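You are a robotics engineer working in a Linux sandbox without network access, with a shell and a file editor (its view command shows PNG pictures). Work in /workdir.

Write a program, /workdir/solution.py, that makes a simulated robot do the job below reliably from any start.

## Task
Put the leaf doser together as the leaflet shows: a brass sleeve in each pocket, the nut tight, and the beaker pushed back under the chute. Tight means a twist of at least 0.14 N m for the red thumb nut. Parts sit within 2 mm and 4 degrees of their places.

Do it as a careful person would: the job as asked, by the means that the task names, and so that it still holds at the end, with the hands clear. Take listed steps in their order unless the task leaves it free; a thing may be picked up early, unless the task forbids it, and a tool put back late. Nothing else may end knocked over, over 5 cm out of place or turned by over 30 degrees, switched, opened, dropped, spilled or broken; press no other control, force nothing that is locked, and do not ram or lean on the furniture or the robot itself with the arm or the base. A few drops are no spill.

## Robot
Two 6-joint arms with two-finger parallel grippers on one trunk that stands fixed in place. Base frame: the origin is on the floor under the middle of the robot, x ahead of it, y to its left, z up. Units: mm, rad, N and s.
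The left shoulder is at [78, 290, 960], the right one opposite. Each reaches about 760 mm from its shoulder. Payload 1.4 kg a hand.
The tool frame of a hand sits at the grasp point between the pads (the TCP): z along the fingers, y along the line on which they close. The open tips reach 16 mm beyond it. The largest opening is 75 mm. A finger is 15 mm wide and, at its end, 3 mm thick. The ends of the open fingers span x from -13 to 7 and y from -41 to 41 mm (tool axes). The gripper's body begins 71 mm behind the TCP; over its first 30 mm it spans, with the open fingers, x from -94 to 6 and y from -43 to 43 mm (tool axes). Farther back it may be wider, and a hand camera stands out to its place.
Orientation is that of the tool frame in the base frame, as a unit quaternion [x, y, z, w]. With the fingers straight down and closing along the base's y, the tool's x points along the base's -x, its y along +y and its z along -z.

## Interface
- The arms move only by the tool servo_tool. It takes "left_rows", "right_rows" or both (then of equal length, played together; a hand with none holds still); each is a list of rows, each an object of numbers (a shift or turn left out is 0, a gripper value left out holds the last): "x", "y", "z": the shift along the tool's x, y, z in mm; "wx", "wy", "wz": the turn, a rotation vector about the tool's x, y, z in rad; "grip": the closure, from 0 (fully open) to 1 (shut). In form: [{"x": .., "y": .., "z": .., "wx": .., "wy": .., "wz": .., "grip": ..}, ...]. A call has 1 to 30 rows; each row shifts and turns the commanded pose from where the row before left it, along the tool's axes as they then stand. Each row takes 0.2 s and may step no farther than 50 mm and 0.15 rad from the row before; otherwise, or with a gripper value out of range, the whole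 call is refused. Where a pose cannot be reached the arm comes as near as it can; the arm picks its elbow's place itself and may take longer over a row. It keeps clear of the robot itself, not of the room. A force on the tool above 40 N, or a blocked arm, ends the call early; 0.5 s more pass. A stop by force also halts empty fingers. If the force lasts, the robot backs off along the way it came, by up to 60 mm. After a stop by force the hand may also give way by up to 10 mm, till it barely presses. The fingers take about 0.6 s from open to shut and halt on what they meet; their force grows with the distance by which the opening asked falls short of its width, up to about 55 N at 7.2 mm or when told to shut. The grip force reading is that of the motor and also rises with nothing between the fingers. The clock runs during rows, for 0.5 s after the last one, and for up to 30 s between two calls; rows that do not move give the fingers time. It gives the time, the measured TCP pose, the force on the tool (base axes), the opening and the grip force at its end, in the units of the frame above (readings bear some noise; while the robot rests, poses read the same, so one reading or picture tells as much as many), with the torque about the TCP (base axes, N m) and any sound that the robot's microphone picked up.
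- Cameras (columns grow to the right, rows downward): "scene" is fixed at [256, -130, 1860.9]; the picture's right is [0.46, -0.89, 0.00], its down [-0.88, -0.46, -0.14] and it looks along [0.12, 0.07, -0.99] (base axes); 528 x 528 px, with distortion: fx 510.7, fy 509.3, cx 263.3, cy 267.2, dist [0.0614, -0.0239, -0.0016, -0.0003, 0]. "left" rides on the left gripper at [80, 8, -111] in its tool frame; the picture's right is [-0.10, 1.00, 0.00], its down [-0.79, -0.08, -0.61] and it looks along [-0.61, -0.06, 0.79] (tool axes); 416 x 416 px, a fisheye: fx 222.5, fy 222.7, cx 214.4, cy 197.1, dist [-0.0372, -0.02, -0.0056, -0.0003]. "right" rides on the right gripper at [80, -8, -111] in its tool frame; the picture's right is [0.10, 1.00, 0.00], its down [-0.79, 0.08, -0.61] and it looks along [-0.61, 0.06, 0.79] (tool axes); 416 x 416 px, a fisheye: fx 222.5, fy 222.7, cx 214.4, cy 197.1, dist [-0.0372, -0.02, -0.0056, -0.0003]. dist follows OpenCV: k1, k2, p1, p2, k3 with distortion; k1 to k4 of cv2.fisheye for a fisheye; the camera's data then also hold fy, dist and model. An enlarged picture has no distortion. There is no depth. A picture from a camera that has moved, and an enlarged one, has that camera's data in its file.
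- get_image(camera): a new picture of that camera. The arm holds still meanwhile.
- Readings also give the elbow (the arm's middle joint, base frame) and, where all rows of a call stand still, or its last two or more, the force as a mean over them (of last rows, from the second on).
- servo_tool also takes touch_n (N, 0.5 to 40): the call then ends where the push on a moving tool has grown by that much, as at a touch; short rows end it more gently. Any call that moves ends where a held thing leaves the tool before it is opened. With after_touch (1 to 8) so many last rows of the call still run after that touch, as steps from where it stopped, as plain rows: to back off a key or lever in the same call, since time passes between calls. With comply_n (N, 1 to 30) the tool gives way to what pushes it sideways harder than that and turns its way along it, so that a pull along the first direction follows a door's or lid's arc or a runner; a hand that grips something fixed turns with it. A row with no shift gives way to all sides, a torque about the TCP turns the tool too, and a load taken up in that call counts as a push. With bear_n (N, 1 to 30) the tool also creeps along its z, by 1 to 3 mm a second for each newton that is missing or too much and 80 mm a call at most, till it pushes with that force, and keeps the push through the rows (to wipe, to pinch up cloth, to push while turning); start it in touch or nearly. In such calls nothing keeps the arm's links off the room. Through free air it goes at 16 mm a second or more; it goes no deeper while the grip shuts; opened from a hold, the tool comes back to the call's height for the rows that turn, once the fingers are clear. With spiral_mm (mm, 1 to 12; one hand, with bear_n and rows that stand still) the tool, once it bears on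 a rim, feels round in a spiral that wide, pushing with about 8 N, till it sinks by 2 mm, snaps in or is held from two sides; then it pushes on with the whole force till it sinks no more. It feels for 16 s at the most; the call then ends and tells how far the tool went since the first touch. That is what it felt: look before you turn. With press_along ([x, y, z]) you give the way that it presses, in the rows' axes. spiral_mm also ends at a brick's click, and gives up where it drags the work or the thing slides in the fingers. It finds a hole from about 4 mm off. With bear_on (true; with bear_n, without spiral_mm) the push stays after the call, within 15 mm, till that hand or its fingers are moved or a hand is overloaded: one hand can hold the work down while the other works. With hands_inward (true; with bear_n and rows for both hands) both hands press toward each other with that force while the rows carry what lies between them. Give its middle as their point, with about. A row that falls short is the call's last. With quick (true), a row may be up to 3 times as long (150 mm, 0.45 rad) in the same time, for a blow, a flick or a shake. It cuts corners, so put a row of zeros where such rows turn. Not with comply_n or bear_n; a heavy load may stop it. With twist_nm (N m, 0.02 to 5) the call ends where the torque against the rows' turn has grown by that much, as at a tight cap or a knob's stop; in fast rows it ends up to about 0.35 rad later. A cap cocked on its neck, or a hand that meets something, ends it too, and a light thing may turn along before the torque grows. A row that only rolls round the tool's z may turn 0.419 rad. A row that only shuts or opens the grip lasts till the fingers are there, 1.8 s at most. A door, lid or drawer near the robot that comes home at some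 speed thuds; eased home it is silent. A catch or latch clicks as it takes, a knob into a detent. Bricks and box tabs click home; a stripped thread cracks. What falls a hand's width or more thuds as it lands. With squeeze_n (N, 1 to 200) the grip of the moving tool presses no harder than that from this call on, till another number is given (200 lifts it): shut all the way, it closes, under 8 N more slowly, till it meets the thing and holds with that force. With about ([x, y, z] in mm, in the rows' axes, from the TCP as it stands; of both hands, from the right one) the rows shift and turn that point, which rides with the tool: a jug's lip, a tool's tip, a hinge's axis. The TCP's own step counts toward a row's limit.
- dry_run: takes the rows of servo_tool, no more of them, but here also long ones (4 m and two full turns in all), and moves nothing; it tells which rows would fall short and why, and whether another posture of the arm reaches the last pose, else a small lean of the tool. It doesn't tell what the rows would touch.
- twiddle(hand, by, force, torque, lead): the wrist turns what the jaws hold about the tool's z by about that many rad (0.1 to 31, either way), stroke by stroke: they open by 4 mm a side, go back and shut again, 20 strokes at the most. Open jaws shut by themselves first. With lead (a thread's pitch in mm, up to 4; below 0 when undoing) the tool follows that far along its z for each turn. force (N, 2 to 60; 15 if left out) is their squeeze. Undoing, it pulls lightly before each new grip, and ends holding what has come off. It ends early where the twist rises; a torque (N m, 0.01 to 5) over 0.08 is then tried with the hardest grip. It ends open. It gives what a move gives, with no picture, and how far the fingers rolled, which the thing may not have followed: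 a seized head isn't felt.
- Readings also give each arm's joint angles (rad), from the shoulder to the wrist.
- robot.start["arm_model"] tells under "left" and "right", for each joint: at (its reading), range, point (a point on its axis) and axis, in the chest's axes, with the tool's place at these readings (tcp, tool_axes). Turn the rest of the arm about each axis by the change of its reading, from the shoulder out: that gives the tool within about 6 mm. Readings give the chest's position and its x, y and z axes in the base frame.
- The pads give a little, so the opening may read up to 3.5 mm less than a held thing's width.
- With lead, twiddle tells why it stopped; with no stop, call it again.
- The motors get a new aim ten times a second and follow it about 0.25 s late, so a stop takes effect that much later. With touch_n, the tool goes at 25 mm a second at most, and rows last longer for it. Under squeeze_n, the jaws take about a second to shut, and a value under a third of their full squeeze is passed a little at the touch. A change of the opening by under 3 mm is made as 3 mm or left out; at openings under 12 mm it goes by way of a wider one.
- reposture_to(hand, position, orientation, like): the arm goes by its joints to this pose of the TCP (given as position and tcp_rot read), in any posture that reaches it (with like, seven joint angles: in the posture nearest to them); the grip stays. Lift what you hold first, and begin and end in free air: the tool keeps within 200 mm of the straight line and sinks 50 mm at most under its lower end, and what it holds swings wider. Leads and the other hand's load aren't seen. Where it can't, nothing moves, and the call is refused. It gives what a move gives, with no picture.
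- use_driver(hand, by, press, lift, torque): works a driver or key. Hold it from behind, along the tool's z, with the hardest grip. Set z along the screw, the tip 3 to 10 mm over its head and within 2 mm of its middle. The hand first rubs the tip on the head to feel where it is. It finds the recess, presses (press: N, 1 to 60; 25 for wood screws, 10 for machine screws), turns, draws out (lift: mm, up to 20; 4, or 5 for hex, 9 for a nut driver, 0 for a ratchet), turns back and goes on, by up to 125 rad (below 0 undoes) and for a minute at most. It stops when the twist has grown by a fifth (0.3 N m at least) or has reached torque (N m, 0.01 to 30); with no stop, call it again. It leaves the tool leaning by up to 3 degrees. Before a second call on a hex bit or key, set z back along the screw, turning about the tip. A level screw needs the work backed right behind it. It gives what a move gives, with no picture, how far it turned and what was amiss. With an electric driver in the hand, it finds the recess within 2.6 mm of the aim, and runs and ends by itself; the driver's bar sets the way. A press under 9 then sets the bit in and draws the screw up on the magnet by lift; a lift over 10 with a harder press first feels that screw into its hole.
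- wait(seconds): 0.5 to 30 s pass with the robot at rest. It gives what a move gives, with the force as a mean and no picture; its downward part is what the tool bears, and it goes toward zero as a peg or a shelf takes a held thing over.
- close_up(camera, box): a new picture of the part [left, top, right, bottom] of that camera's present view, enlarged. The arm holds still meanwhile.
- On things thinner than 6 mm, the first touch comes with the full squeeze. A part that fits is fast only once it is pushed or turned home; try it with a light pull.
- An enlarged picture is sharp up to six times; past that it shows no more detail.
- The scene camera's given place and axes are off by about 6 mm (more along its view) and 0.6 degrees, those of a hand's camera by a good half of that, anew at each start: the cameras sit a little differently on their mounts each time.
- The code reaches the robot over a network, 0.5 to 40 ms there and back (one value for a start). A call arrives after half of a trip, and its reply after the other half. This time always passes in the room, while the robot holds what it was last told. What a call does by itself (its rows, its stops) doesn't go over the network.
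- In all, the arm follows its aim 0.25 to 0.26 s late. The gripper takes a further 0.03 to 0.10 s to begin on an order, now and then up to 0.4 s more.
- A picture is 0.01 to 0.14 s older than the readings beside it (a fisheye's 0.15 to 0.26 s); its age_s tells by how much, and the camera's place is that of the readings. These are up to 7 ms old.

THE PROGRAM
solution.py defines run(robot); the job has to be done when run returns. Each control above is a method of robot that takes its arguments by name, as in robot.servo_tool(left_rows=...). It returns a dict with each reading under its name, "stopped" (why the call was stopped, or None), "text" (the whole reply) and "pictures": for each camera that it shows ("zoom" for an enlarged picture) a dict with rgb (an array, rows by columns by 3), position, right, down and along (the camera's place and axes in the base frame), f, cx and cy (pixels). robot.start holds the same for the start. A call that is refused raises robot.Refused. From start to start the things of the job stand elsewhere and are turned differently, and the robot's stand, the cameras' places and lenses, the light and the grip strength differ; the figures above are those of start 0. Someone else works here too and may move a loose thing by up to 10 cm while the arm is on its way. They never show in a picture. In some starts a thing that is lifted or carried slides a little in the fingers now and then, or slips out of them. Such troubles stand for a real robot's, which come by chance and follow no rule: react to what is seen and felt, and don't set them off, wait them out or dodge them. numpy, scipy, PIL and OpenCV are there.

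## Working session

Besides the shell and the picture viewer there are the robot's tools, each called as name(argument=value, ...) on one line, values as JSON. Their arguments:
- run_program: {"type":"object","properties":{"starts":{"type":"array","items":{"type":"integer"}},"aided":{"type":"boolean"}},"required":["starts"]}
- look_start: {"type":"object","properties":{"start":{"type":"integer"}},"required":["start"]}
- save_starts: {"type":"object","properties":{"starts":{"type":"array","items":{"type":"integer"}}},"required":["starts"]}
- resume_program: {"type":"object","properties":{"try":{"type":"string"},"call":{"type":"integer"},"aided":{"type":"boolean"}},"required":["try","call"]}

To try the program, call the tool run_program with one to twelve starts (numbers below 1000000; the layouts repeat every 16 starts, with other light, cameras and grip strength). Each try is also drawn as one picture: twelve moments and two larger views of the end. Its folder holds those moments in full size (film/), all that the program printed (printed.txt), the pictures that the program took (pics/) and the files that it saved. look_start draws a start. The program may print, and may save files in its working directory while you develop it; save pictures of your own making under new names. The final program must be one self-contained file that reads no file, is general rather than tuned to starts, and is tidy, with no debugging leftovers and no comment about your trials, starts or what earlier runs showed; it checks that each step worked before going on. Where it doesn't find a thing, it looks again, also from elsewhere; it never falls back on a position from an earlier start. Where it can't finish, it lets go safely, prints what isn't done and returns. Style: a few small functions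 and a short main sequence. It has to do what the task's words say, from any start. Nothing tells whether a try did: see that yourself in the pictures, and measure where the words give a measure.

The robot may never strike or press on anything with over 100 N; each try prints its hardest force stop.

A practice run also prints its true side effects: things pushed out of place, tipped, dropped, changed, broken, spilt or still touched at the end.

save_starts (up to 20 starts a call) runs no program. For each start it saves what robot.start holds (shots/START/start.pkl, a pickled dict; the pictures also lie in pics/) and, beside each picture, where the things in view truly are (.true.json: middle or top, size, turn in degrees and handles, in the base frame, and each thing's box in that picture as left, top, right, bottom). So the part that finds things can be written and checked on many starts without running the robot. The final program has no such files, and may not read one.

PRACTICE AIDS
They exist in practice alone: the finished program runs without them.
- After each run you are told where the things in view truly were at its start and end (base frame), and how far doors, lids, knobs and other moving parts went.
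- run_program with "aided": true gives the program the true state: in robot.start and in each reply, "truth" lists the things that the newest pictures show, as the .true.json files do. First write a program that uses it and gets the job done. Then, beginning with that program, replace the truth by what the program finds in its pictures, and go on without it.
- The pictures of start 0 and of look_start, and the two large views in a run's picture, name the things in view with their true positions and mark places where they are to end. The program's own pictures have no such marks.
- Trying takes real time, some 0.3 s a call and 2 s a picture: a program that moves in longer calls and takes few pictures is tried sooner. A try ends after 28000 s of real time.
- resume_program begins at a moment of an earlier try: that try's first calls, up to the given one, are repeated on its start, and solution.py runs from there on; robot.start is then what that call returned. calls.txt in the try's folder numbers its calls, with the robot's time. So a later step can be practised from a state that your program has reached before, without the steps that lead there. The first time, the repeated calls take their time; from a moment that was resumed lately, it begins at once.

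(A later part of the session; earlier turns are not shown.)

```bash
cd /workdir && cat src/c_vision.py
```

```text
# ------------------------------------------------------------------ vision

RANDOM = np.random.default_rng(0)


def camera_pose(picture):
    T = shift(*picture['position'])
    T[:3, :3] = Rotation.from_matrix(np.c_[picture['right'], picture['down'], picture['along']]).as_matrix()
    return T


def raw_pixels(lens, points):
    """Where points in a camera's frame lie in its plain, distorted picture."""
    K = np.array([[lens['f'], 0, lens['cx']], [0, lens['fy'], lens['cy']], [0, 0, 1.]])
    model = cv2.fisheye if lens['model'] == 'fisheye' else cv2
    points = np.c_[points[:, :2], points[:, Z].clip(1)]
    return model.projectPoints(points[None], np.zeros(3), np.zeros(3), K, np.array(lens['dist'], float))[0].reshape(-1, 2)


class View:
    """An enlarged picture and its gradients."""

    def __init__(self, picture):
        self.rgb, self.f, self.centre = picture['rgb'], picture['f'], np.array([picture['cx'], picture['cy']])
        self.size = np.array(self.rgb.shape[1::-1])
        red, green, blue = cv2.split(cv2.GaussianBlur(np.sqrt(self.rgb.astype(np.float32) / 255 + 0.02), (0, 0), 1))
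        channels = np.dstack([(red + green + blue) / 3, 1.5 * (red - green), 0.6 * (red + green) - 1.2 * blue])
        self.gx, self.gy = (cv2.Sobel(channels, cv2.CV_32F, dx, 1 - dx, scale=1 / 8) for dx in (1, 0))
        self.maps = {}

    def pixels(self, points):
        return self.f * points[:, :2] / points[:, 2:].clip(1) + self.centre

    def shows(self, points):
        u = self.pixels(points)
        return (points[:, Z] > 15) & (u > 3).all(1) & (u < self.size - 4).all(1)

    def edge_maps(self, cell):
        """Coarse maps of edge strength, one for each of twelve directions."""
        if cell not in self.maps:
            xx, xy, yy = ((a * b).sum(2) for a, b in ((self.gx, self.gx), (self.gx, self.gy), (self.gy, self.gy)))
            maps = []
            for c, s in zip(np.cos(angles(24)[:12]).tolist(), np.sin(angles(24)[:12]).tolist()):
                across = abs(c * c * xx + 2 * c * s * xy + s * s * yy)
                strength = (np.sqrt(across) - 2 * np.sqrt(abs(xx + yy - across)) - 0.002).clip(0)
                strength = cv2.dilate(strength / (strength + 0.008), np.ones((cell | 1, cell | 1), np.uint8))
                maps.append(cv2.GaussianBlur(strength, (0, 0), 0.6 * cell)[::cell, ::cell])
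            self.maps[cell] = np.array(maps) - 0.7 * cv2.GaussianBlur(np.mean(maps, 0), (0, 0), 3)
        return self.maps[cell]

    def peaks(self, u, normals, span):
        """Offsets and strengths of the four best edges along each normal."""
        offsets = np.arange(-span, span + .1, 0.5)
        at = (u[:, None] + normals[:, None] * offsets[:, None]).astype(np.float32)
        gx, gy = (cv2.remap(g, at, None, cv2.INTER_LINEAR) for g in (self.gx, self.gy))
        nx, ny = normals.T[..., None, None]
        across, along = norm(gx * nx + gy * ny, axis=2), norm(gx * ny - gy * nx, axis=2)
        a, b, c = across[:, :-2], across[:, 1:-1], across[:, 2:]
        strength = (b - 1.5 * along[:, 1:-1] - 0.002).clip(0) * ((b > a) & (b >= c))
        exact = offsets[1:-1] + np.clip(0.25 * (a - c) / np.minimum(a - 2 * b + c, -1e-9), -1, 1)
        best = np.argsort(-strength, 1)[:, :4]
        exact, strength = np.take_along_axis(exact, best, 1), np.take_along_axis(strength, best, 1)
        return exact, strength / (strength + 0.01)


def mosaic(whole, tiles):
    """One picture, as sharp as the tiles, of the part of the whole picture that they cover."""
    f = np.median([tile['f'] for tile in tiles])
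    boxes = np.array([(np.array([(0, 0), tile['rgb'].shape[1::-1]]) - (tile['cx'], tile['cy'])) * f / tile['f']
                      for tile in tiles])
    centre, size = -boxes.min((0, 1)), tuple(np.ptp(boxes, axis=(0, 1)).astype(int))

    def warp(picture, image):
        k = f / picture['f']
        return cv2.warpAffine(image.astype(np.float32), np.c_[k * np.eye(2), centre - k * np.array(
            [picture['cx'], picture['cy']])], size, borderValue=0)
    rgb = warp(whole, whole['rgb'])
    for tile in tiles:
        part, covered = warp(tile, tile['rgb']), warp(tile, np.ones(tile['rgb'].shape[:2])) > 0.999
        rgb[covered] = part[covered] * np.median((rgb[covered][::9] + 1) / (part[covered][::9] + 1))
    return dict(rgb=rgb, f=f, cx=centre[X], cy=centre[Y])


def outline(view, shape, C, covers=(), most=400):
    """The edge samples that show of a shape at pose C in the camera: points, pixels, normals."""
    points, tangents = shape.edges(inv(C)[:3, 3])
    k = np.flatnonzero(view.shows(carry(C, points)))
    k = k[::len(k) // (2 * most) + 1]
    for other, T in [(shape, C), *covers]:
        k = k[~other.hides(carry(inv(T) @ C, points[k]), inv(T)[:3, 3])]
    u = view.pixels(carry(C, points[k]))
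    along = view.pixels(carry(C, points[k] + 0.1 * tangents[k])) - u
    length = norm(along, axis=1) + 1e-9
    even = np.flatnonzero(np.diff(np.floor(np.cumsum(np.minimum(1, length * 12 * C[Z, 3] / view.f))), prepend=0))
    even = even[np.unique(u[even] // 2.5 @ (1, 4096), return_index=True)[1]]
    return points[k][even], u[even], (along[:, ::-1] * (-1, 1) / length[:, None])[even]


def agreement(view, shape, C, covers):
    """The share of the outline that the picture bears out, with weight on its weakest direction."""
    _, u, normals = outline(view, shape, C, covers)
    if len(u) < 10:
        return 0
    offsets, strengths = view.peaks(u, normals, 3)
    support = (strengths * np.exp(-0.5 * (offsets / 1.2) ** 2)).max(1)
    ways = (normals @ [np.cos(angles(16)[:8]), np.sin(angles(16)[:8])]) ** 4
    return (support.sum() / (len(u) + 10) + (support @ ways / (ways.sum(0) + 4)).min()) / 2


def skin_pixels(view, shape, C, covers=(), most=60):
    points = carry(C, shape.skin[::len(shape.skin) // (2 * most) + 1])
    points = points[view.shows(points)]
    for other, T in [(shape, C), *covers]:
        points = points[~other.hides(carry(inv(T), points), inv(T)[:3, 3])]
    return view.pixels(points)


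def gather(maps, u, cell, half):
    """The sum of each map at its pixel, for all shifts of up to half cells."""
    total = np.zeros((2 * half + 1, 2 * half + 1), np.float32)
    for grid, (x, y) in zip(maps, (np.round(u / cell).astype(int) - half).tolist()):
        window = grid[max(y, 0):y + 2 * half + 1, max(x, 0):x + 2 * half + 1]
        total[max(-y, 0):, max(-x, 0):][:len(window), :window.shape[1]] += window
    return total


def slide(view, shape, C, reach, cell, covers=(), colour=None):
    """Shifts the outline by up to reach pixels: the best score, and the ray to the shape's middle there."""
    _, u, normals = outline(view, shape, C, covers, 160)
    half, maps = int(reach / cell) + 1, view.edge_maps(cell)
    ways = np.round(np.arctan2(normals[:, Y], normals[:, X]) / np.pi * 12).astype(int) % 12
    scores = gather([maps[way] for way in ways], u, cell, half) / (len(u) + 10)
    if colour is not None:
        u = skin_pixels(view, shape, C, covers, 30)
        scores *= np.minimum(1, 2 * gather([colour[::cell, ::cell]] * len(u), u, cell, half) / (len(u) + 1))
    ray = carry(C, shape.middle)[0]
    offset = np.array(np.unravel_index(scores.argmax(), scores.shape)[::-1]) - half
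    return scores.max(), ray + np.r_[offset * cell * ray[Z] / view.f, 0]


def refine(views, shape, C, prior, info, covers, stages=((12, 30), (6, 12), (4, 1))):
    """Draws a pose onto the edges near it: the pose, what the pictures tell of it, and its score."""
    for span, starts in stages:
        rows = []
        for view in views:
            points, u, normals = outline(view, shape, C, covers)
            if len(u) > 5:
                depth = carry(C, points)[:, 2:]
                pull = np.c_[normals * view.f, ((view.centre - u) * normals).sum(1)] / depth @ C[:3, :3]
                rows.append((np.c_[pull, np.cross(points, pull)], *view.peaks(u, normals, span)))
        if not rows:
            return C, 0 * info, 0
        J, offsets, strengths = (np.vstack(column) for column in zip(*rows))
        error, squares = between(prior, C), (J[:, :, None] * J[:, None]).reshape(-1, 36)
        x = RANDOM.normal(size=(starts, 6)) @ np.linalg.cholesky(inv(J.T @ J / len(J) * (7 / span) ** 2 + info)).T
        x[0] = 0
        for sigma in np.r_[np.geomspace(span / 4, 0.9, 7), [0.9] * 3]:
            support = strengths * np.exp(-0.5 * ((offsets - (x @ J.T)[..., None]) / sigma) ** 2)
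            weights = 1 / (support.sum(2) + 0.3) / (8 * sigma ** 2)
            H = (weights * support.sum(2) @ squares).reshape(-1, 6, 6)
            x = np.linalg.solve(H + info, (weights * (support * offsets).sum(2) @ J - info @ error)[..., None])[..., 0]
        scores = support.max(2).sum(1) / (len(J) + 10)
        best = np.argmax(scores - 0.004 * ((x + error) @ info * (x + error)).sum(1))
        C = C @ step(x[best])
    return C, H[best], scores[best]


def fit(views, shape, prior, doubt, covers=()):
    """The pose in the camera that suits the pictures and a prior with the covariance doubt."""
    info, root = inv(doubt), np.linalg.cholesky(doubt)
    guesses = [prior @ step(root @ x) for x in RANDOM.normal(size=(14, 6))]
    reach = 4 * np.std([views[0].pixels(carry(C, shape.middle))[0] for C in guesses], axis=0).max()
    starts = [prior]
    if reach > 12:
        slid = [(*slide(views[0], shape, C, min(reach, 200), 3 if reach < 70 else 5, covers), C)
                for C in [prior] + guesses]
        starts += [swing(carry(C, shape.middle)[0], ray) @ C for _, ray, C in sorted(slid, key=lambda s: -s[0])[:3]]
    fits = [refine(views, shape, C, prior, info, covers) for C in starts]
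    return max(fits, key=lambda one: one[2] - 0.004 * between(prior, one[0]) @ info @ between(prior, one[0]))
```

```bash
cd /workdir && cat src/d_world.py src/e_arm.py
```

```text
# ------------------------------------------------------------- the bench

# Hue (degrees), saturation and value of each part, once the board is balanced to BOARD_COLOUR.
BOARD_COLOUR = np.array([130, 96, 74])
COLOURS = {
    'lid': ((200, 245), (.25, 1), (.1, 9)), 'wheel': ((-60, 300), (0, .36), (.6, 9)),
    'cover': ((-60, 300), (0, .2), (.25, 1.5)), 'nut': ((-15, 11), (.45, 1), (.1, 9)),
    'beaker': ((33, 55), (.52, 1), (.2, 9)), 'hopper': ((-60, 60), (0, .42), (0, 9)),
    'chute': ((9, 26), (.55, 1), (.08, 9)), 'sleeve': ((23, 42), (.56, 1), (.08, 9)),
}
TOPS = ('table', 'board')
FAIR = 0.36
COUNTS = dict.fromkeys(COLOURS, 1) | {'sleeve': len(POCKETS)}
# The two (r, z) corners on which a part lies when it has fallen over.
FLANKS = {'sleeve': ((14.9, 0), (14.9, 30)), 'chute': ((14.2, 8), (16, 34)), 'nut': ((15, 0), (15.2, 31)),
          'hopper': ((15.7, 3), (40, 73)), 'beaker': ((21.5, 0), (21.5, 42))}


def lying(kind):
    (r0, z0), (r1, z1) = FLANKS[kind]
    T = spin(Y, np.arctan2(z1 - z0, r1 - r0)) @ shift(-r0, 0, -z0)
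    return shift(-carry(T, SHAPES[kind].middle)[0, X]) @ T


def rests(kind):
    """The ways in which a part may rest on a level top."""
    yaws = {'wheel': angles(30)[:6], 'cover': angles(36)}.get(kind, [0])
    found = list(spin(Z, yaws) @ shift(-SHAPES[kind].middle[X]))
    if kind in FLANKS:
        found += list(spin(Z, angles(24)[:12 if kind == 'sleeve' else 24]) @ lying(kind))
        found += [shift(z=2 * SHAPES[kind].middle[Z]) @ spin(X, np.pi)] * (kind != 'sleeve')
    return found


class Thing:
    def __init__(self, kind, pose):
        self.kind, self.shape, self.pose = kind, SHAPES[kind], pose
        self.mounted = False

    @property
    def middle(self):
        return carry(self.pose, self.shape.middle)[0]

    def doubt(self, across, up, lean, yaw):
        """A covariance in the thing's own axes, from sigmas in the room's axes about its middle."""
        R = self.pose[:3, :3].T
        A = np.block([[R, np.cross(np.eye(3), self.shape.middle) @ R], [0 * R, R]])
        return A @ spread(across, across, up, lean, lean, yaw) @ A.T

    @property
    def points(self):
        return carry(self.pose, self.shape.points)

    def distance(self, points):
        return self.shape.distance(carry(inv(self.pose), points))


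class Sight:
    """An enlarged picture, where it was taken from, and what stands in front of the bench in it."""

    def __init__(self, view, camera, covers=(), slop=0):
        self.view, self.camera, self.covers = view, camera, list(covers)
        self.doubt = spread(*[slop] * 3, *[slop / 300] * 3)

    def covered_by(self, things, target):
        """The shapes, with their poses in the camera, that may hide some of the target."""
        def in_front(thing):
            a, b = thing.middle - self.camera[:3, 3], target.middle - self.camera[:3, 3]
            aside = norm(a - b * np.clip(a @ b / (b @ b), 0, 1))
            return thing.kind not in (*TOPS, 'rings', 'wall') and aside < thing.shape.radius + target.shape.radius
        return self.covers + [(thing.shape, inv(self.camera) @ thing.pose) for thing in things
                              if thing is not target and thing.kind not in target.kind and in_front(thing)]

    def colours(self, board):
        points = carry(inv(self.camera) @ board.pose, [
            (x, y, 0) for x in range(-110, 110, 15) for y in range(-350, 350, 15) if abs(y) > 90])
        x, y = self.view.pixels(points[self.view.shows(points)]).astype(int).T
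        gain = BOARD_COLOUR / np.median(self.view.rgb[y, x] + 1., 0) if len(x) > 20 else 1.2
        hsv = cv2.cvtColor(cv2.GaussianBlur(np.float32(self.view.rgb * gain / 255), (0, 0), 1), cv2.COLOR_RGB2HSV)
        hsv[..., 0] = (hsv[..., 0] + 60) % 360 - 60
        return hsv


class Bench:
    """The table with all that is known to be on it."""

    def __init__(self, pose):
        self.pose = pose
        self.stand, self.board, self.table = (Thing(kind, pose) for kind in ('stand', 'board', 'table'))
        self.fixtures = [self.stand, self.board, self.table, Thing('rings', pose), Thing('wall', pose)]
        self.parts = []

    def things(self, but=None):
        return [thing for thing in self.fixtures + self.parts if thing is not but]

    def all(self, kind):
        return [part for part in self.parts if part.kind == kind]

    def loose(self, kind):
        return [part for part in self.all(kind) if not part.mounted]

    def level(self, points):
        """The height of the top below each point."""
        x, y, _ = carry(inv(self.pose), points).T

        def over(xs, ys):
            return (x > xs[0]) & (x < xs[1]) & (y > ys[0]) & (y < ys[1])
        return BOARD_TOP + np.select([over(BASE_X, BASE_Y), over(BOARD_X, BOARD_Y), over(TABLE_X, TABLE_Y)],
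                                     [BASE_TOP, 0, -BOARD], -BOARD - 0.5)

    def footing(self, part):
        """The heights of the tops on which a part may bear."""
        points = part.points
        feet = points[points[:, Z] < points[:, Z].min() + (10 if tilt(part.pose) < 1 else 3)][::4]
        return np.unique([self.level(feet + (x, y, 0)) for x in (-2, 2) for y in (-2, 2)])

    def doubt(self, part, across):
        flat = len(self.footing(part)) == 1 and not 0.04 < tilt(part.pose) < 1
        return part.doubt(across, *((0.7, 0.005 if tilt(part.pose) < 1 else 0.05) if flat else (5, 0.15)), 0.12)

    def spots(self, spacing):
        points = carry(self.pose, [(x, y, 0) for x in np.arange(TABLE_X[0] + 20, 330, spacing)
                                   for y in np.arange(TABLE_Y[0] + 60, TABLE_Y[1] - 30, spacing)])
        return np.c_[points[:, :2], self.level(points)]

    def candidates(self, sight, kind, mask, spots):
        """Rough poses at which edges and colour speak for the part, the best first."""
        view, camera, shape, found = sight.view, sight.camera, SHAPES[kind], []
        for spot in spots:
            ray = carry(inv(camera), spot + (0, 0, shape.middle[Z]))
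            scale, (x, y) = view.f / ray[0, Z], view.pixels(ray)[0].astype(int)
            wide = int(scale * (50 + shape.radius / 2))
            if not view.shows(ray)[0] or mask[max(y - wide, 0):y + wide, max(x - wide, 0):x + wide].sum() < 0.3 * (
                    scale * shape.radius) ** 2:
                continue
            for T in shift(*spot) @ rests(kind):
                score, ray = slide(view, shape, inv(camera) @ T, 45 * scale, 3, (), mask)
                ray, middle = camera[:3, :3] @ ray, carry(T, shape.middle)[0]
                lift = self.level(camera[:3, 3] + ray * (middle[Z] - camera[Z, 3]) / ray[Z])[0] - spot[Z]
                found.append((score, shift(*(camera[:3, 3] + ray * (middle[Z] + lift - camera[Z, 3]) / ray[Z]
                                             - middle)) @ T))
        return sorted(found, key=lambda pair: -pair[0])

    def fits_in(self, part):
        """Whether the part is on the table and clear of all else that is known."""
        points = carry(part.pose, part.shape.skin[::5])
        return self.table.distance(np.r_[part.middle[:2], BOARD_TOP - 25])[0] < 8 and all(
            np.mean(other.distance(points) < 1) < 0.25 and norm(other.middle - part.middle) > 20
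            for other in self.things(part) if other.kind not in TOPS)

    def settle(self, part, eye):
        """Moves a part along the line of sight until it bears on the top."""
        ray, points = (part.middle - eye) / norm(part.middle - eye), part.points[::3]

        def misfit(t):
            return abs((points[:, Z] + t * ray[Z] - self.level(points + t * ray)).min()) + 0.05 * abs(t)
        part.pose = shift(*ray * min(np.arange(-25, 25), key=misfit)) @ part.pose

    def judge(self, sight, part, mask):
        """Fits a rough pose to the picture and scores it; a fallen part needs the better evidence."""
        covers = sight.covered_by(self.things(), part)
        for _ in range(2):
            C = fit([sight.view], part.shape, inv(sight.camera) @ part.pose, self.doubt(part, 2) + sight.doubt, covers)[0]
            part.pose = sight.camera @ C
            if len(self.footing(part)) == 1:
                break
            self.settle(part, sight.camera[:3, 3])
        x, y = skin_pixels(sight.view, part.shape, C, covers).astype(int).T
        colour = min(1, (3 if part.kind == 'hopper' else 2) * mask[y, x].sum() / (len(x) + 3))
        return agreement(sight.view, part.shape, C, covers) * colour * (0.75 if tilt(part.pose) > 2.2 else 1)

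    def in_plain_view(self, sight, part):
        C, covers = inv(sight.camera) @ part.pose, sight.covered_by(self.things(), part)
        return sight.view.shows(carry(C, part.shape.points)).all() and (
            len(skin_pixels(sight.view, part.shape, C, covers)) > 0.7 * len(skin_pixels(sight.view, part.shape, C)))

    def search(self, sight, kind, mask, hints):
        """The parts of a kind that the picture shows and that are not known yet, the surest first."""
        for thing in self.parts + self.fixtures[5:]:
            corners = carry(inv(sight.camera) @ thing.pose, thing.shape.points)
            if corners[:, Z].min() > 15:
                cv2.fillConvexPoly(mask, cv2.convexHull(sight.view.pixels(corners).astype(np.int32)), 0)
        judged = [(self.judge(sight, part, mask), part) for part in hints]
        most = len(hints) + 4 + 5 * (COUNTS[kind] - len(self.all(kind)))
        for rough, T in self.candidates(sight, kind, mask, self.spots(70 if sight.camera[Z, 3] > 1300 else 45)):
            part = Thing(kind, T)
            near = [other for _, other in judged[len(hints):] if norm(other.middle - part.middle) < 15]
            if rough > 0.1 and len(judged) < most and len(near) < 4 and self.fits_in(part):
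                if all(norm(other.pose[:3, Z] - T[:3, Z]) > 0.3 or kind in ('wheel', 'cover') for other in near):
                    judged.append((self.judge(sight, part, mask), part))
        self.judged[kind] = judged
        return [part for score, part in sorted(judged, key=lambda pair: -pair[0]) if score > FAIR]

    def update(self, sight, target=None):
        """Checks the loose parts against a picture and adds the missing ones that it shows; the target is sought anew."""
        hsv, added = sight.colours(self.board), []
        self.judged = {}
        for kind in COUNTS:
            mask = cv2.inRange(hsv, *np.array(COLOURS[kind], np.float32).T.copy()) / np.float32(255)
            doubted = [part for part in self.loose(kind) if part is target or (
                self.in_plain_view(sight, part) and self.judge(sight, Thing(kind, part.pose), mask) < FAIR)]
            self.parts = [part for part in self.parts if part not in doubted]
            if len(self.all(kind)) < COUNTS[kind]:
                found = self.search(sight, kind, mask, [Thing(kind, part.pose) for part in doubted])
                for part in found + [part for part in doubted if part is not target]:
                    if len(self.all(kind)) < COUNTS[kind] and self.fits_in(part):
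                        self.parts.append(part)
                        added += [part] * (part in found)
        return added


def locate(sight, shape, poses, reach, cell):
    """Of these poses, each shifted level by up to reach pixels, the one that the picture shows best."""
    def tried(T):
        C = inv(sight.camera) @ T
        score, ray = slide(sight.view, shape, C, reach, cell)
        ray, middle = sight.camera[:3, :3] @ ray, carry(T, shape.middle)[0]
        return score, shift(*(sight.camera[:3, 3] + ray * (middle[Z] - sight.camera[Z, 3]) / ray[Z] - middle)) @ T
    return max(map(tried, poses), key=lambda pair: pair[0])[1]
# ---------------------------------------------------------------- the arms

READY, PARKED = np.array([0.2, -0.3, 1.7, 1.2, 0, 0]), np.array([1.8, -0.5, 2, 1.4, 0, 0])
FULL_GAP, BACK_OFF, UP = 75, 42, np.array([0, 0, 1.])
FOREARM, BODY = [(x, 0, CRANK) for x in (120, 180, FORE)], make_body()
# How far the joints trail their aims when they turn down and up, and how much more for each N m of weight.
LAGS, LAG_GROWTH = np.array([[-4, -4, -11, -14, -9, -7], [4, 2, 8, 11, 7, 8]]) / 1000, np.array([0, .0018, 0, 0, 0, 0])
# The readings' errors: offset, give under weight and scale of each joint, then the shifts of shoulder and tool.
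ERROR_DOUBT = spread(.015, .035, .05, .035, .03, .03, 0, .002, .005, .01, .01, .006, *[.01] * 6, 12, 12, 3, 2, 2, 3)
ERROR_DRIFT = np.array([.002, .003, .004, .005, .005, .005])
AIM_RESET = 'the commanded pose is now the measured one'
GRASP_DOUBT = spread(2.5, .7, 2.5, .03, .08, .03)


class Arm:
    """One arm: its moves, and what it has learned of its own errors."""

    def __init__(self, robot, name, both):
        self.robot, self.name, self.side, self.both = robot, name, SIDES[name], both
        self.lens, self.hand = robot.start['pictures'][name], make_hand(SIDES[name])
        self.radii = np.r_[self.hand[:, 3], [48] * len(FOREARM)]
        self.note(robot.start)
        self.aim = links(self.side, self.q)[-1]
        self.mount = inv(self.aim) @ camera_pose(self.lens)
        self.errors, self.doubt, self.lags = np.zeros(len(ERROR_DOUBT)), ERROR_DOUBT.copy(), LAGS.copy()
        self.held, self.grasp = None, None

    def note(self, reply):
        """Takes in the readings; a stop by force sets the aims of both arms to where they are."""
        q = np.array(reply[self.name + '_joint angles'])[[0, 1, 3, 4, 5, 6]] - (0, 0, 0, 0, TURN / 4, 0)
        self.q, self.gap = q * (-self.side, 1, 1, 1, self.side, -self.side), reply[self.name + '_finger_gap']
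        self.stopped, self.reply = reply.get('stopped'), reply
        if AIM_RESET in (self.stopped or ''):
            self.aim = links(self.side, self.q)[-1]

    def reset_aim(self):
        """Gives the arm a known aim, close by, after a call that ended somewhere on its way."""
        for x, z in product((0, 12, -12), (8, 25)):
            self.aim = shift(x, 0, z) @ links(self.side, self.q)[-1]
            with suppress(self.robot.Refused):
                return self.note(self.robot.reposture_to(
                    hand=self.name, position=self.aim[:3, 3].tolist(), like=self.reply[self.name + '_joint angles'],
                    orientation=Rotation.from_matrix(self.aim[:3, :3]).as_quat().tolist()))

    def misreading(self, q, errors):
        return errors[..., :6] + errors[..., 6:12] * weight_torques(self.side, q) + errors[..., 12:18] * (
            q - (0, 0.5, 1.5, 0.6, 0, 0))

    def tool_at(self, q, errors=None):
        """Where the tool truly is at these joint readings."""
        e = self.errors if errors is None else errors
        return shift(*e.T[18:21]) @ links(self.side, q + self.misreading(q, e))[-1] @ shift(*e.T[21:])

    def joints_for(self, T):
        """The joint readings at which the tool is truly at T."""
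        q = solve(self.side, shift(*-self.errors[18:21]) @ T @ shift(*-self.errors[21:]))
        return q - self.misreading(q - self.errors[:6], self.errors)

    @property
    def tool(self):
        return self.tool_at(self.q)

    @property
    def camera(self):
        return self.tool @ self.mount

    @property
    def parked(self):
        return self.q[0] * self.side > PARKED[0] - 0.1

    def clearances(self, q, gap, things, load=np.zeros((0, 3))):
        """For each posture, how far each sphere of hand, forearm and load is from the things and the robot's body."""
        frames = links(self.side, q)
        hand = self.hand[:, :3] + np.multiply.outer(gap, np.outer(self.hand[:, 4], (0, 1, 0)))
        as_read, points = (np.concatenate([carry(tool, hand), carry(frames[2], FOREARM), carry(tool, load)], 1)
                           for tool in (frames[-1], self.tool_at(q)))
        nearest = BODY.distance(as_read)
        for thing in things:
            near = ((points - thing.middle) ** 2).sum(2) < (thing.shape.radius + 90) ** 2
            nearest[near] = np.minimum(nearest[near], thing.distance(points[near]))
        nearest[:, :len(self.radii)] -= self.radii
        return nearest

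    def drive(self, aims, gap=None, **options):
        """Plays one row for each set of joint aims."""
        rows = []
        for T in links(self.side, aims)[-1]:
            six = between(self.aim, T)
            six = np.r_[six[:3].round(1), six[3:].round(3)]
            self.aim = self.aim @ step(six)
            rows.append(dict(zip(('x', 'y', 'z', 'wx', 'wy', 'wz'), six.tolist())))
        if gap is not None:
            rows[0]['grip'] = round(1 - min(gap / FULL_GAP, 1), 3)
        before = self.q
        for first in range(0, len(rows), 30):
            reply = self.robot.servo_tool(**{self.name + '_rows': rows[first:first + 30]}, **options)
            for arm in self.both:
                arm.note(reply)
            if AIM_RESET in (self.stopped or ''):
                break
            if self.stopped or 'out of reach' in reply['text']:
                self.reset_aim()
                raise Trouble(reply['stopped'] or 'the arm fell short')
        self.doubt[:6, :6] += np.diag(ERROR_DRIFT ** 2 * (abs(self.q - before) + 0.1))

    def follow(self, aims, gap=None, **options):
        """Drives through the aims in steps that a row allows, and comes to rest."""
        aims = np.vstack([solve(self.side, self.aim), aims])
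        if not np.isfinite(aims).all():
            raise Trouble('out of reach')
        rows = []
        for a, b in zip(aims, aims[1:]):
            moves = 8 * np.diff(links(self.side, np.linspace(a, b, 9))[-1], axis=0)
            count = max(norm(moves[:, :3, 3], axis=1).max() / 36, norm(moves[:, :3, :3], axis=(1, 2)).max() / 0.18)
            rows += list(np.linspace(a, b, 2 + int(count))[1:])
        self.drive(np.array(rows + rows[-1:] * 2), gap, **options)
        if self.stopped:
            raise Trouble(self.stopped)

    def set_gap(self, gap, **options):
        self.follow([solve(self.side, self.aim)], gap, **options)

    def glide(self, path, **options):
        """Leads the joints along a path, each aim as far ahead as its joint trails; gives what is left to go."""
        lead, aims = solve(self.side, self.aim) - self.q, []
        for last, q, more in zip([self.q, *path], path, LAG_GROWTH * abs(weight_torques(self.side, path))):
            lead = np.clip(lead + 8 * (q - last), self.lags[0] - more, self.lags[1] + more)
            aims.append(q + lead)
        self.follow(aims, **options)
        return path[-1] - self.q

    def line(self, start, offset):
        """Postures along a straight line, as far as the arm reaches."""
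        q = self.joints_for(shift(*np.outer(offset, np.linspace(0, 1, 5 + int(norm(offset) / 12)))) @ start)
        if slack(q[0]) < -0.02:
            raise Trouble('out of reach')
        return q[np.logical_and.accumulate(slack(q) > min(0, slack(q[0]) - 1e-6))]

    def shift_by(self, offset, **options):
        return self.glide(self.line(self.tool, offset), **options)

    def approach(self, goal, back, free=True):
        """Comes to a tool pose from goal + back after a run-up for every joint, so that their lag is known."""
        q = self.line(goal, back)[::-1]
        if len(q) < 4:
            raise Trouble('out of reach')
        ways = np.where(q[-1] - q[3] > -0.006, 1, -1)
        q[:3] -= np.outer((1, 2 / 3, 1 / 3), ways * (0.016 - (q[3] - q[0]) * ways).clip(0))
        left = self.glide(np.vstack([self.line(self.tool, (goal[:3, 3] + back - self.tool[:3, 3]) * 0.7), q[0], q]))
        if free:
            self.lags[(ways + 1) // 2, range(6)] += 0.4 * left.clip(-0.015, 0.015)

    def grip(self, part, grasp, **options):
        self.set_gap(0, **options)
        self.held, self.grasp = part, grasp

    def lift(self):
        """Raises what has been gripped, and learns how far its weight bends the arm."""
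        self.lags[:, 1:4] += 0.8 * self.shift_by(BACK_OFF * UP)[1:4]

    def let_go(self, wider=16):
        self.held, self.lags = None, LAGS.copy()
        self.set_gap(self.gap + wider)

    def travel(self, end, things, gap=None):
        """Goes to a posture by the shortest of several arcs that keeps clear of the things."""
        if not np.isfinite(end).all():
            raise Trouble('out of reach')
        for other in self.both:
            if other is not self and end[0] * self.side < PARKED[0] - 0.1:
                other.park(things)
        load = np.zeros((0, 3)) if self.held is None else carry(self.grasp, self.held.shape.points[::15])
        things = [thing for thing in things if thing is not self.held]

        def cost(corners):
            q = np.vstack([np.linspace(a, b, 2 + int(abs(b - a).max() / 0.04)) for a, b in zip(corners, corners[1:])])
            room = self.clearances(q, max(self.gap, gap or 0), things, load).min(1)
            tight = min(8, room[0], room[-1]) - room.min()
            if tight > 1 and room.min() < 0:
                return np.inf
            return abs(np.diff(q, axis=0)).max(1) @ (1 + ((40 - room[1:]).clip(0) / 12) ** 2) + 5 * tight
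        shares = np.array(list(product((0, 0.12, 0.3, 0.55, 1), repeat=2)))[..., None]
        for scatter in (0, 0.1, 0.2, 0.2, 0.3, 0.3, 0.4, 0.4):
            arcs = np.tile([self.q, self.q, end, end], (len(shares), 1, 1))
            arcs[:, 1:3, 1:4] += shares * (READY[1:4] - arcs[:, 1:3, 1:4])
            arcs[:, 1:3] = np.clip(RANDOM.normal(arcs[:, 1:3], scatter), LIMITS[0] + 0.02, LIMITS[1] - 0.02)
            costs = [cost(arc) for arc in arcs]
            if min(costs) < np.inf:
                return self.follow(arcs[np.argmin(costs), 1:], gap)
        raise Trouble('no free way')

    def park(self, things):
        """Draws the hand in, out of the way of the other arm and of the scene camera."""
        if not self.parked:
            self.travel(PARKED * (self.side, 1, 1, 1, 1, 1), things)

    def look(self, points, margin=10):
        """An enlarged picture that holds the points, and a margin in mm round them."""
        points = carry(inv(self.camera), points)
        u, size = raw_pixels(self.lens, points), np.array(self.lens['rgb'].shape[1::-1])
        side = np.clip(np.ptp(u, axis=0).max() + 2 * margin * self.lens['f'] / np.median(norm(points, axis=1)), 70, 300)
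        corner = np.clip((u.min(0) + u.max(0) - side) / 2, 0, size - side)
        box = np.r_[corner, corner + side].astype(int).tolist()
        return View(self.robot.close_up(camera=self.name, box=box)['pictures']['zoom'])

    def sight(self, view):
        return Sight(view, self.camera, [(make_fingers(self.gap), inv(self.mount))], slop=3)

    def find_fingers(self):
        """Learns from the open fingers where the camera sits on the hand."""
        fingers, doubt = make_fingers(self.gap), spread(2.5, 2.5, 2.5, .006, .006, .006)
        self.mount = inv(fit([self.look(self.tool[:3, 3], 48)], fingers, inv(self.mount), doubt)[0])

    def measure(self, views, thing, doubt, things, least=0.3):
        """Fits a thing to pictures just taken, and shares the surprise between the thing and the arm's errors."""
        prior, covers = inv(self.camera) @ thing.pose, self.sight(views[0]).covered_by(things, thing)
        nudged = self.tool_at(self.q, self.errors + 1e-4 * np.eye(len(self.errors))) @ self.mount
        A = np.array([between(prior, inv(T) @ thing.pose) for T in nudged]).T * 1e4
        S = A @ self.doubt @ A.T + doubt
        C, H, _ = fit(views, thing.shape, prior, S, covers)
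        if agreement(views[0], thing.shape, C, covers) < least:
            return False
        gain = self.doubt @ A.T @ inv(S)
        self.errors = self.errors + gain @ between(prior, C)
        self.doubt = self.doubt - gain @ (S - inv(inv(S) + H)) @ gain.T
        if thing.kind in COUNTS:
            thing.pose = self.camera @ C
        return True

    def measure_grasp(self, views, things):
        """Finds how the held part lies between the fingers."""
        part, pivot = self.held, self.grasp[:3, :3].T
        part.pose = self.tool @ self.grasp
        prior, covers = inv(self.mount) @ self.grasp, self.sight(views[0]).covered_by(things, part)
        A = np.block([[pivot, np.cross(np.eye(3), carry(inv(self.grasp), PAD)[0]) @ pivot], [0 * pivot, pivot]])
        shown, unhidden = (len(outline(views[0], part.shape, prior, some)[1]) for some in (covers, covers[:1]))
        if self.gap > 1.5 and shown < 0.5 * unhidden:
            return
        fits = []
        for doubt in (GRASP_DOUBT, 9 * GRASP_DOUBT):
            C = fit(views, part.shape, prior, A @ doubt @ A.T, covers)[0]
            fits.append((agreement(views[0], part.shape, C, covers) - 0.03 * len(fits), C))
            if fits[-1][0] > 0.42:
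                break
        score, C = max(fits, key=lambda pair: pair[0])
        if score < 0.25 or self.gap < 1.5:
            raise Trouble(f'the {part.kind} is not in the fingers')
        self.grasp, part.pose = self.mount @ C, self.camera @ C
```

```bash
cd /workdir && cat src/f_plan.py src/g_cell.py
```

```text
# ---------------------------------------------------------------- planning

PAD = np.array([-1.5, 0, 8])
DOWN, HEADROOM, CRAMPED = spin(Y, np.pi), 24, 20
# Where a part is held: x and y of the spot, the height of the fingers' lowest point, the width, the pitches (degrees).
HOLDS = {
    'sleeve': [(0, 0, 13, 29.8, range(-130, 131, 10))],
    'chute': [(0, 0, 27.5, 36, range(-130, 131, 10))],
    'wheel': [(0, 0, 32, 24, range(0, 61, 6))],
    'cover': [(PITCH_CIRCLE, 0, 15, 40, range(0, 61, 6))],
    'nut': [(0, 0, 19, 30.4, range(-130, 131, 10)), (-6, 0, -9, 30, range(128, 145, 2))],
    'hopper': [(0, y, 98, 3, range(-54, 55, 6)) for y in (39.2, -39.2)] + [(0, y, 102, 3, [58]) for y in (39.2, -39.2)]
              + [(0, 0, 14, 31.4, [*range(-120, -59, 10), *range(80, 121, 10)])],
    'lid': [(0, 0, 14, 18, range(-30, 76, 5))],
    'beaker': [(0, 0, 24, 43, range(-130, 131, 10))],
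}
# A fallen part may also be pinched by its two ends, this far from its axis.
END_HOLDS = {'sleeve': 8, 'chute': 7, 'nut': 7, 'beaker': 14}
# How far above its seat a part is clear of the doser, where the close fit begins, and where it is let go.
DEPTHS = {'chute': (39, 33, 13), 'wheel': (55, 43, 0), 'sleeve': (30, 30, 19), 'cover': (25, 12, 0), 'nut': (5, 5, 3),
          'hopper': (16, 16, 3), 'lid': (7, 7, 0), 'beaker': (8, 8, 0)}


def symmetries(kind):
    turns = spin(Z, angles({'cover': 1, 'wheel': 5}.get(kind, 36)))
    return np.concatenate([turns, turns @ shift(z=30) @ spin(X, np.pi)]) if kind == 'sleeve' else turns


def grasps(kind):
    """The tool's poses on a part, the gap at which to come, and how awkward each is at the seat."""
    found = []
    for x, y, foot, width, pitches in HOLDS[kind]:
        for pitch, yaw in product(np.radians(pitches), {'cover': angles(36), 'wheel': angles(35)[:7]}.get(kind, [0])):
            z = foot + 7.7 * abs(np.cos(pitch)) + 7.1 * abs(np.sin(pitch))
            T = shift(x, y, z) @ spin(Z, yaw) @ spin(Y, -pitch) @ DOWN @ shift(*-PAD)
            found.append((T, min(width + 22, FULL_GAP), 0.6 * (pitch - 0.3) ** 2 + 3 * max(0, pitch - 1) + (foot > HOLDS[kind][0][2])))
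    for side, up in product((1, -1), (0, 7)) if kind in END_HOLDS else ():
        half = SHAPES[kind].middle[Z]
        T = shift(z=half) @ spin(X, side * TURN / 4) @ shift(-up, 0, -END_HOLDS[kind]) @ shift(*-PAD)
        found.append((T, 2 * half + 20, np.inf))
    return [np.array(column) for column in zip(*found)]


def way_back(kind, T):
    """The line along which the hand comes to a part and leaves it."""
    return -BACK_OFF * T[..., :3, Z] if kind == 'hopper' else np.zeros_like(T[..., :3, Z]) + (0, 0, BACK_OFF)


def effort(arm, tools, gaps, backs, things, leeway=0):
    """What it costs to work at each tool pose and to come there from tool + back; infinite where it can't be done."""
    costs, k = np.zeros(len(tools)), np.arange(len(tools))
    gaps, backs = gaps + costs, backs + costs[:, None]
    for share in (0, 1, 0.4):
        q = arm.joints_for(shift(*share * backs[k].T) @ tools[k])
        k, q = k[slack(q) > 0.03 - leeway / 100], q[slack(q) > 0.03 - leeway / 100]
        room = arm.clearances(q, gaps[k], things)
        costs[k] += np.exp(-slack(q) / 0.12) + CRAMPED * (slack(q) < 0.07) + 0.05 * q[:, 0] ** 2
        costs[k] += 0.01 * np.exp(-room.clip(0) / 6) @ (1 + arm.radii)
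        k = k[room.min(1) > -leeway]
    return np.where(np.isin(np.arange(len(tools)), k), costs, np.inf)


def options(arms, kind, poses, things, lift=0):
    """For each arm and grasp, the least effort over poses that are alike, and which pose that is."""
    holds, gaps, _ = grasps(kind)
    tools = (poses[:, None] @ holds).reshape(-1, 4, 4)
    backs = way_back(kind, tools) if not lift else lift * UP
    costs = np.array([effort(arm, tools, np.tile(gaps, len(poses)), backs, things) for arm in arms])
    costs = costs.reshape(len(arms), len(poses), -1)
    return costs.min(1), costs.argmin(1)


def at_rest(arms, part, pose, things):
    return options(arms, part.kind, pose @ symmetries(part.kind), things + [Thing(part.kind, pose)])


def in_the_way(arms, bench, part):
    """The loose neighbour without which the part could be gripped."""
    for other in sorted(bench.parts, key=lambda other: norm(other.middle - part.middle))[1:5]:
        rest = [thing for thing in bench.things(part) if thing is not other]
        if not other.mounted and np.isfinite(at_rest(arms, part, part.pose, rest)[0].min()):
            return other
    raise Trouble(f'no way to grip the {part.kind}')


def stages(arms, bench, part):
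    """Poses in which the part can be set down in between, on free and level places."""
    spots, radius = bench.spots(30), part.shape.radius
    level = [bench.level(spots + offset) == spots[:, Z] for offset in (spin(Z, angles(12)) @ shift(radius + 20))[:, :3, 3]]
    room = np.min([thing.distance(spots + 12 * UP) for thing in bench.things(part) if thing.kind not in TOPS], 0)
    faults = 1000 * ~np.all(level, 0) + 2 * (abs(spots[:, Y] - bench.pose[Y, 3]) - 460).clip(0) + 10 * (radius + 25 - room).clip(0) - room.clip(0, 120)
    best = {np.argmin(faults + abs(norm(spots[:, :2] - (60, 300 * arm.side), axis=1) - reach))
            for arm, reach in product(arms, (280, 400, 520))}
    return np.array([shift(*spots[k]) @ T for k in best for T in rests(part.kind) if tilt(T) < 2.2])


def plan(arms, bench, wanted, seats):
    """The first leg of the easiest way to a seat: what to take, with which arm, tool pose and gap, and where to set it
    down if not there."""
    free = np.isfinite(at_rest(arms, wanted, wanted.pose, bench.things(wanted))[0].min())
    part = wanted if free else in_the_way(arms, bench, wanted)
    kind, others, (clear, _, release) = part.kind, bench.things(part), DEPTHS[part.kind]
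    holds, gaps, awkward = grasps(kind)
    start, which = at_rest(arms, part, part.pose, others)
    goal = options(arms, kind, shift(z=release) @ seats, others, clear - release + HEADROOM)[0] if free else np.inf
    first, stage = start + goal + awkward, None
    if first.min() > 2 * CRAMPED:
        places = stages(arms, bench, part)
        middle = np.array([at_rest(arms, part, T, others)[0] for T in places])
        last = (middle + goal + awkward).min((1, 2)) if free else 1e5 / norm(places[:, :3, 3] - wanted.middle, axis=1) ** 2
        last = np.minimum(last, [2 + ((one + middle).min((1, 2)) + last).min() for one in middle])
        best = np.argmin((start + middle).min((1, 2)) + last)
        if (start + middle[best]).min() + last[best] + CRAMPED / 2 < first.min():
            first, stage = start + middle[best], places[best]
    if not np.isfinite(first.min()):
        raise Trouble(f'no way to take the {kind}')
    a, g = np.unravel_index(first.argmin(), first.shape)
    part.pose = part.pose @ symmetries(kind)[which[a, g]]
    return part, arms[a], holds[g], gaps[g], stage
# --------------------------------------------------------------- surveying

def scene_view(robot, camera, points):
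    """One sharp picture of the part of the scene that holds the points."""
    lens = robot.start['pictures']['scene']
    size, points = np.array(lens['rgb'].shape[1::-1]), carry(inv(camera), points)
    u, side = raw_pixels(lens, points), int(300 * lens['f'] / np.median(norm(points, axis=1)))
    u = u[(u > 0).all(1) & (u < size).all(1)]
    corners = np.clip(u.min(0) + np.unique((u - u.min(0)) // (side - 6), axis=0) * (side - 6) - 3, 0, size - side)
    boxes = [(0, 0, *size)] + [(*corner, *corner + side) for corner in corners]
    whole, *tiles = (robot.close_up(camera='scene', box=[int(n) for n in box])['pictures']['zoom'] for box in boxes)
    return View(mosaic(whole, tiles))


def work_space(pose):
    return carry(pose, list(product(range(-180, 261, 20), range(-500, 501, 20), (0, 100))))


def find_bench(robot):
    """The bench with its leaflet, and a scene picture whose camera is placed so as to agree with it."""
    lens, shape = robot.start['pictures']['scene'], SHAPES['stand and board']
    camera = camera_pose(lens)
    whole = View(robot.close_up(camera='scene', box=[0, 0, *lens['rgb'].shape[1::-1]])['pictures']['zoom'])
    guesses = shift(*np.array(list(product((470, 600), (-70, 70), [BOARD_TOP]))).T)[:, None] @ spin(Z, np.linspace(-.2, .2, 9))
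    pose = locate(Sight(whole, camera), shape, guesses.reshape(-1, 4, 4), 70, 2)
    view = scene_view(robot, camera, work_space(pose))
    C = fit([view], shape, inv(camera) @ pose, spread(12, 12, 10, .012, .012, .03))[0]
    if agreement(view, shape, C, ()) < 0.3:
        raise Trouble('the stand is not in sight')
    seen = camera @ C
    bench = Bench(shift(*seen[:2, 3], BOARD_TOP) @ spin(Z, np.arctan2(seen[Y, X], seen[X, X])))
    sight = Sight(view, bench.pose @ inv(C))
    guesses = bench.pose @ shift(230, 0, -BOARD) @ spin(Z, np.linspace(-.7, .7, 29))
    bench.fixtures.append(Thing('leaflet', locate(sight, SHAPES['leaflet'], guesses, 260, 8)))
    return bench, sight


def viewpoint(arm, things, spot, distance, avoid=()):
    """A posture from which the hand camera looks down on a spot, unlike those to avoid."""
    q = RANDOM.uniform((-1.2, -0.6, 0.8, -0.3, -1, -1), (1.2, 1.2, 2.4, 1.4, 1, 1), (4000, 6))
    cameras = arm.tool_at(q) @ arm.mount
    rays = spot - cameras[:, :3, 3]
    away = norm(rays, axis=1)
    sideways = norm(rays / away[:, None] - cameras[:, :3, :3] @ (0, -0.3, 0.95), axis=1)
    costs = 5 * sideways ** 2 + 4 * np.log(away / distance) ** 2 + rays[:, Z] / away
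    costs += sum(np.exp(-norm(q - other, axis=1) ** 2) for other in avoid)
    q = q[np.argsort(costs)[:200]]
    return q[np.argmax(arm.clearances(q, FULL_GAP, things).min(1) > 45)]


def calibrate(arm, bench):
    """Looks at the stand from several postures to learn the arm's errors."""
    target, postures = Thing('stand and board', bench.pose), []
    for distance in (420, 300, 300):
        postures.append(viewpoint(arm, bench.things(), bench.stand.middle, distance, postures))
        arm.travel(postures[-1], bench.things())
        if not arm.measure([arm.look(bench.stand.points, 30)], target, FIXED, bench.things()):
            print(f'the {arm.name} camera did not make out the stand')
    arm.park(bench.things())


FIXED = spread(.2, .2, .2, .001, .001, .001)


class Cell:
    """The robot at its bench."""

    def __init__(self, robot):
        self.robot, self.arms, self.bench, self.camera, self.postures = robot, [], None, None, []
        self.arms += [Arm(robot, name, self.arms) for name in SIDES]

    def get_ready(self):
        for arm in self.arms:
            arm.follow([READY * (arm.side, 1, 1, 1, 1, 1)], FULL_GAP)
            arm.find_fingers()
            arm.park([])
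        self.bench, sight = find_bench(self.robot)
        self.camera = sight.camera
        self.bench.update(sight)
        for arm in self.arms:
            calibrate(arm, self.bench)

    def survey(self):
        for arm in self.arms:
            arm.park(self.bench.things())
        self.bench.update(Sight(scene_view(self.robot, self.camera, work_space(self.bench.pose)), self.camera))

    def inspect(self, spot, radius, target=None):
        """Looks at a spot with the nearer hand's camera, from a new side each time; gives the parts found."""
        arm = min(self.arms, key=lambda arm: abs(spot[Y] - 300 * arm.side))
        self.postures.append(viewpoint(arm, self.bench.things(), spot, 2.1 * radius, self.postures))
        try:
            arm.travel(self.postures[-1], self.bench.things(), FULL_GAP)
        except Trouble as trouble:
            print(f'looking: {trouble}')
            return []
        return self.bench.update(arm.sight(arm.look(spot, radius)), target)

    def find(self, kind):
        """A loose part of this kind that has just been seen from close by."""
        bench, self.postures = self.bench, []
        sweep = carry(bench.pose, list(product((-60, 140), (-150, 150, -400, 400), [0])))
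        for spot in [None, *sweep, None, *sweep, None]:
            for part in sorted(bench.loose(kind), key=lambda part: abs(np.sin(tilt(part.pose))) + part.middle[X] / 1000):
                found = [other for other in self.inspect(part.middle, 125, part) if other.kind == kind]
                if found:
                    return found[0]
            self.survey() if spot is None else self.inspect(spot, 170)
        raise Trouble(f'the {kind} is nowhere to be seen')
```

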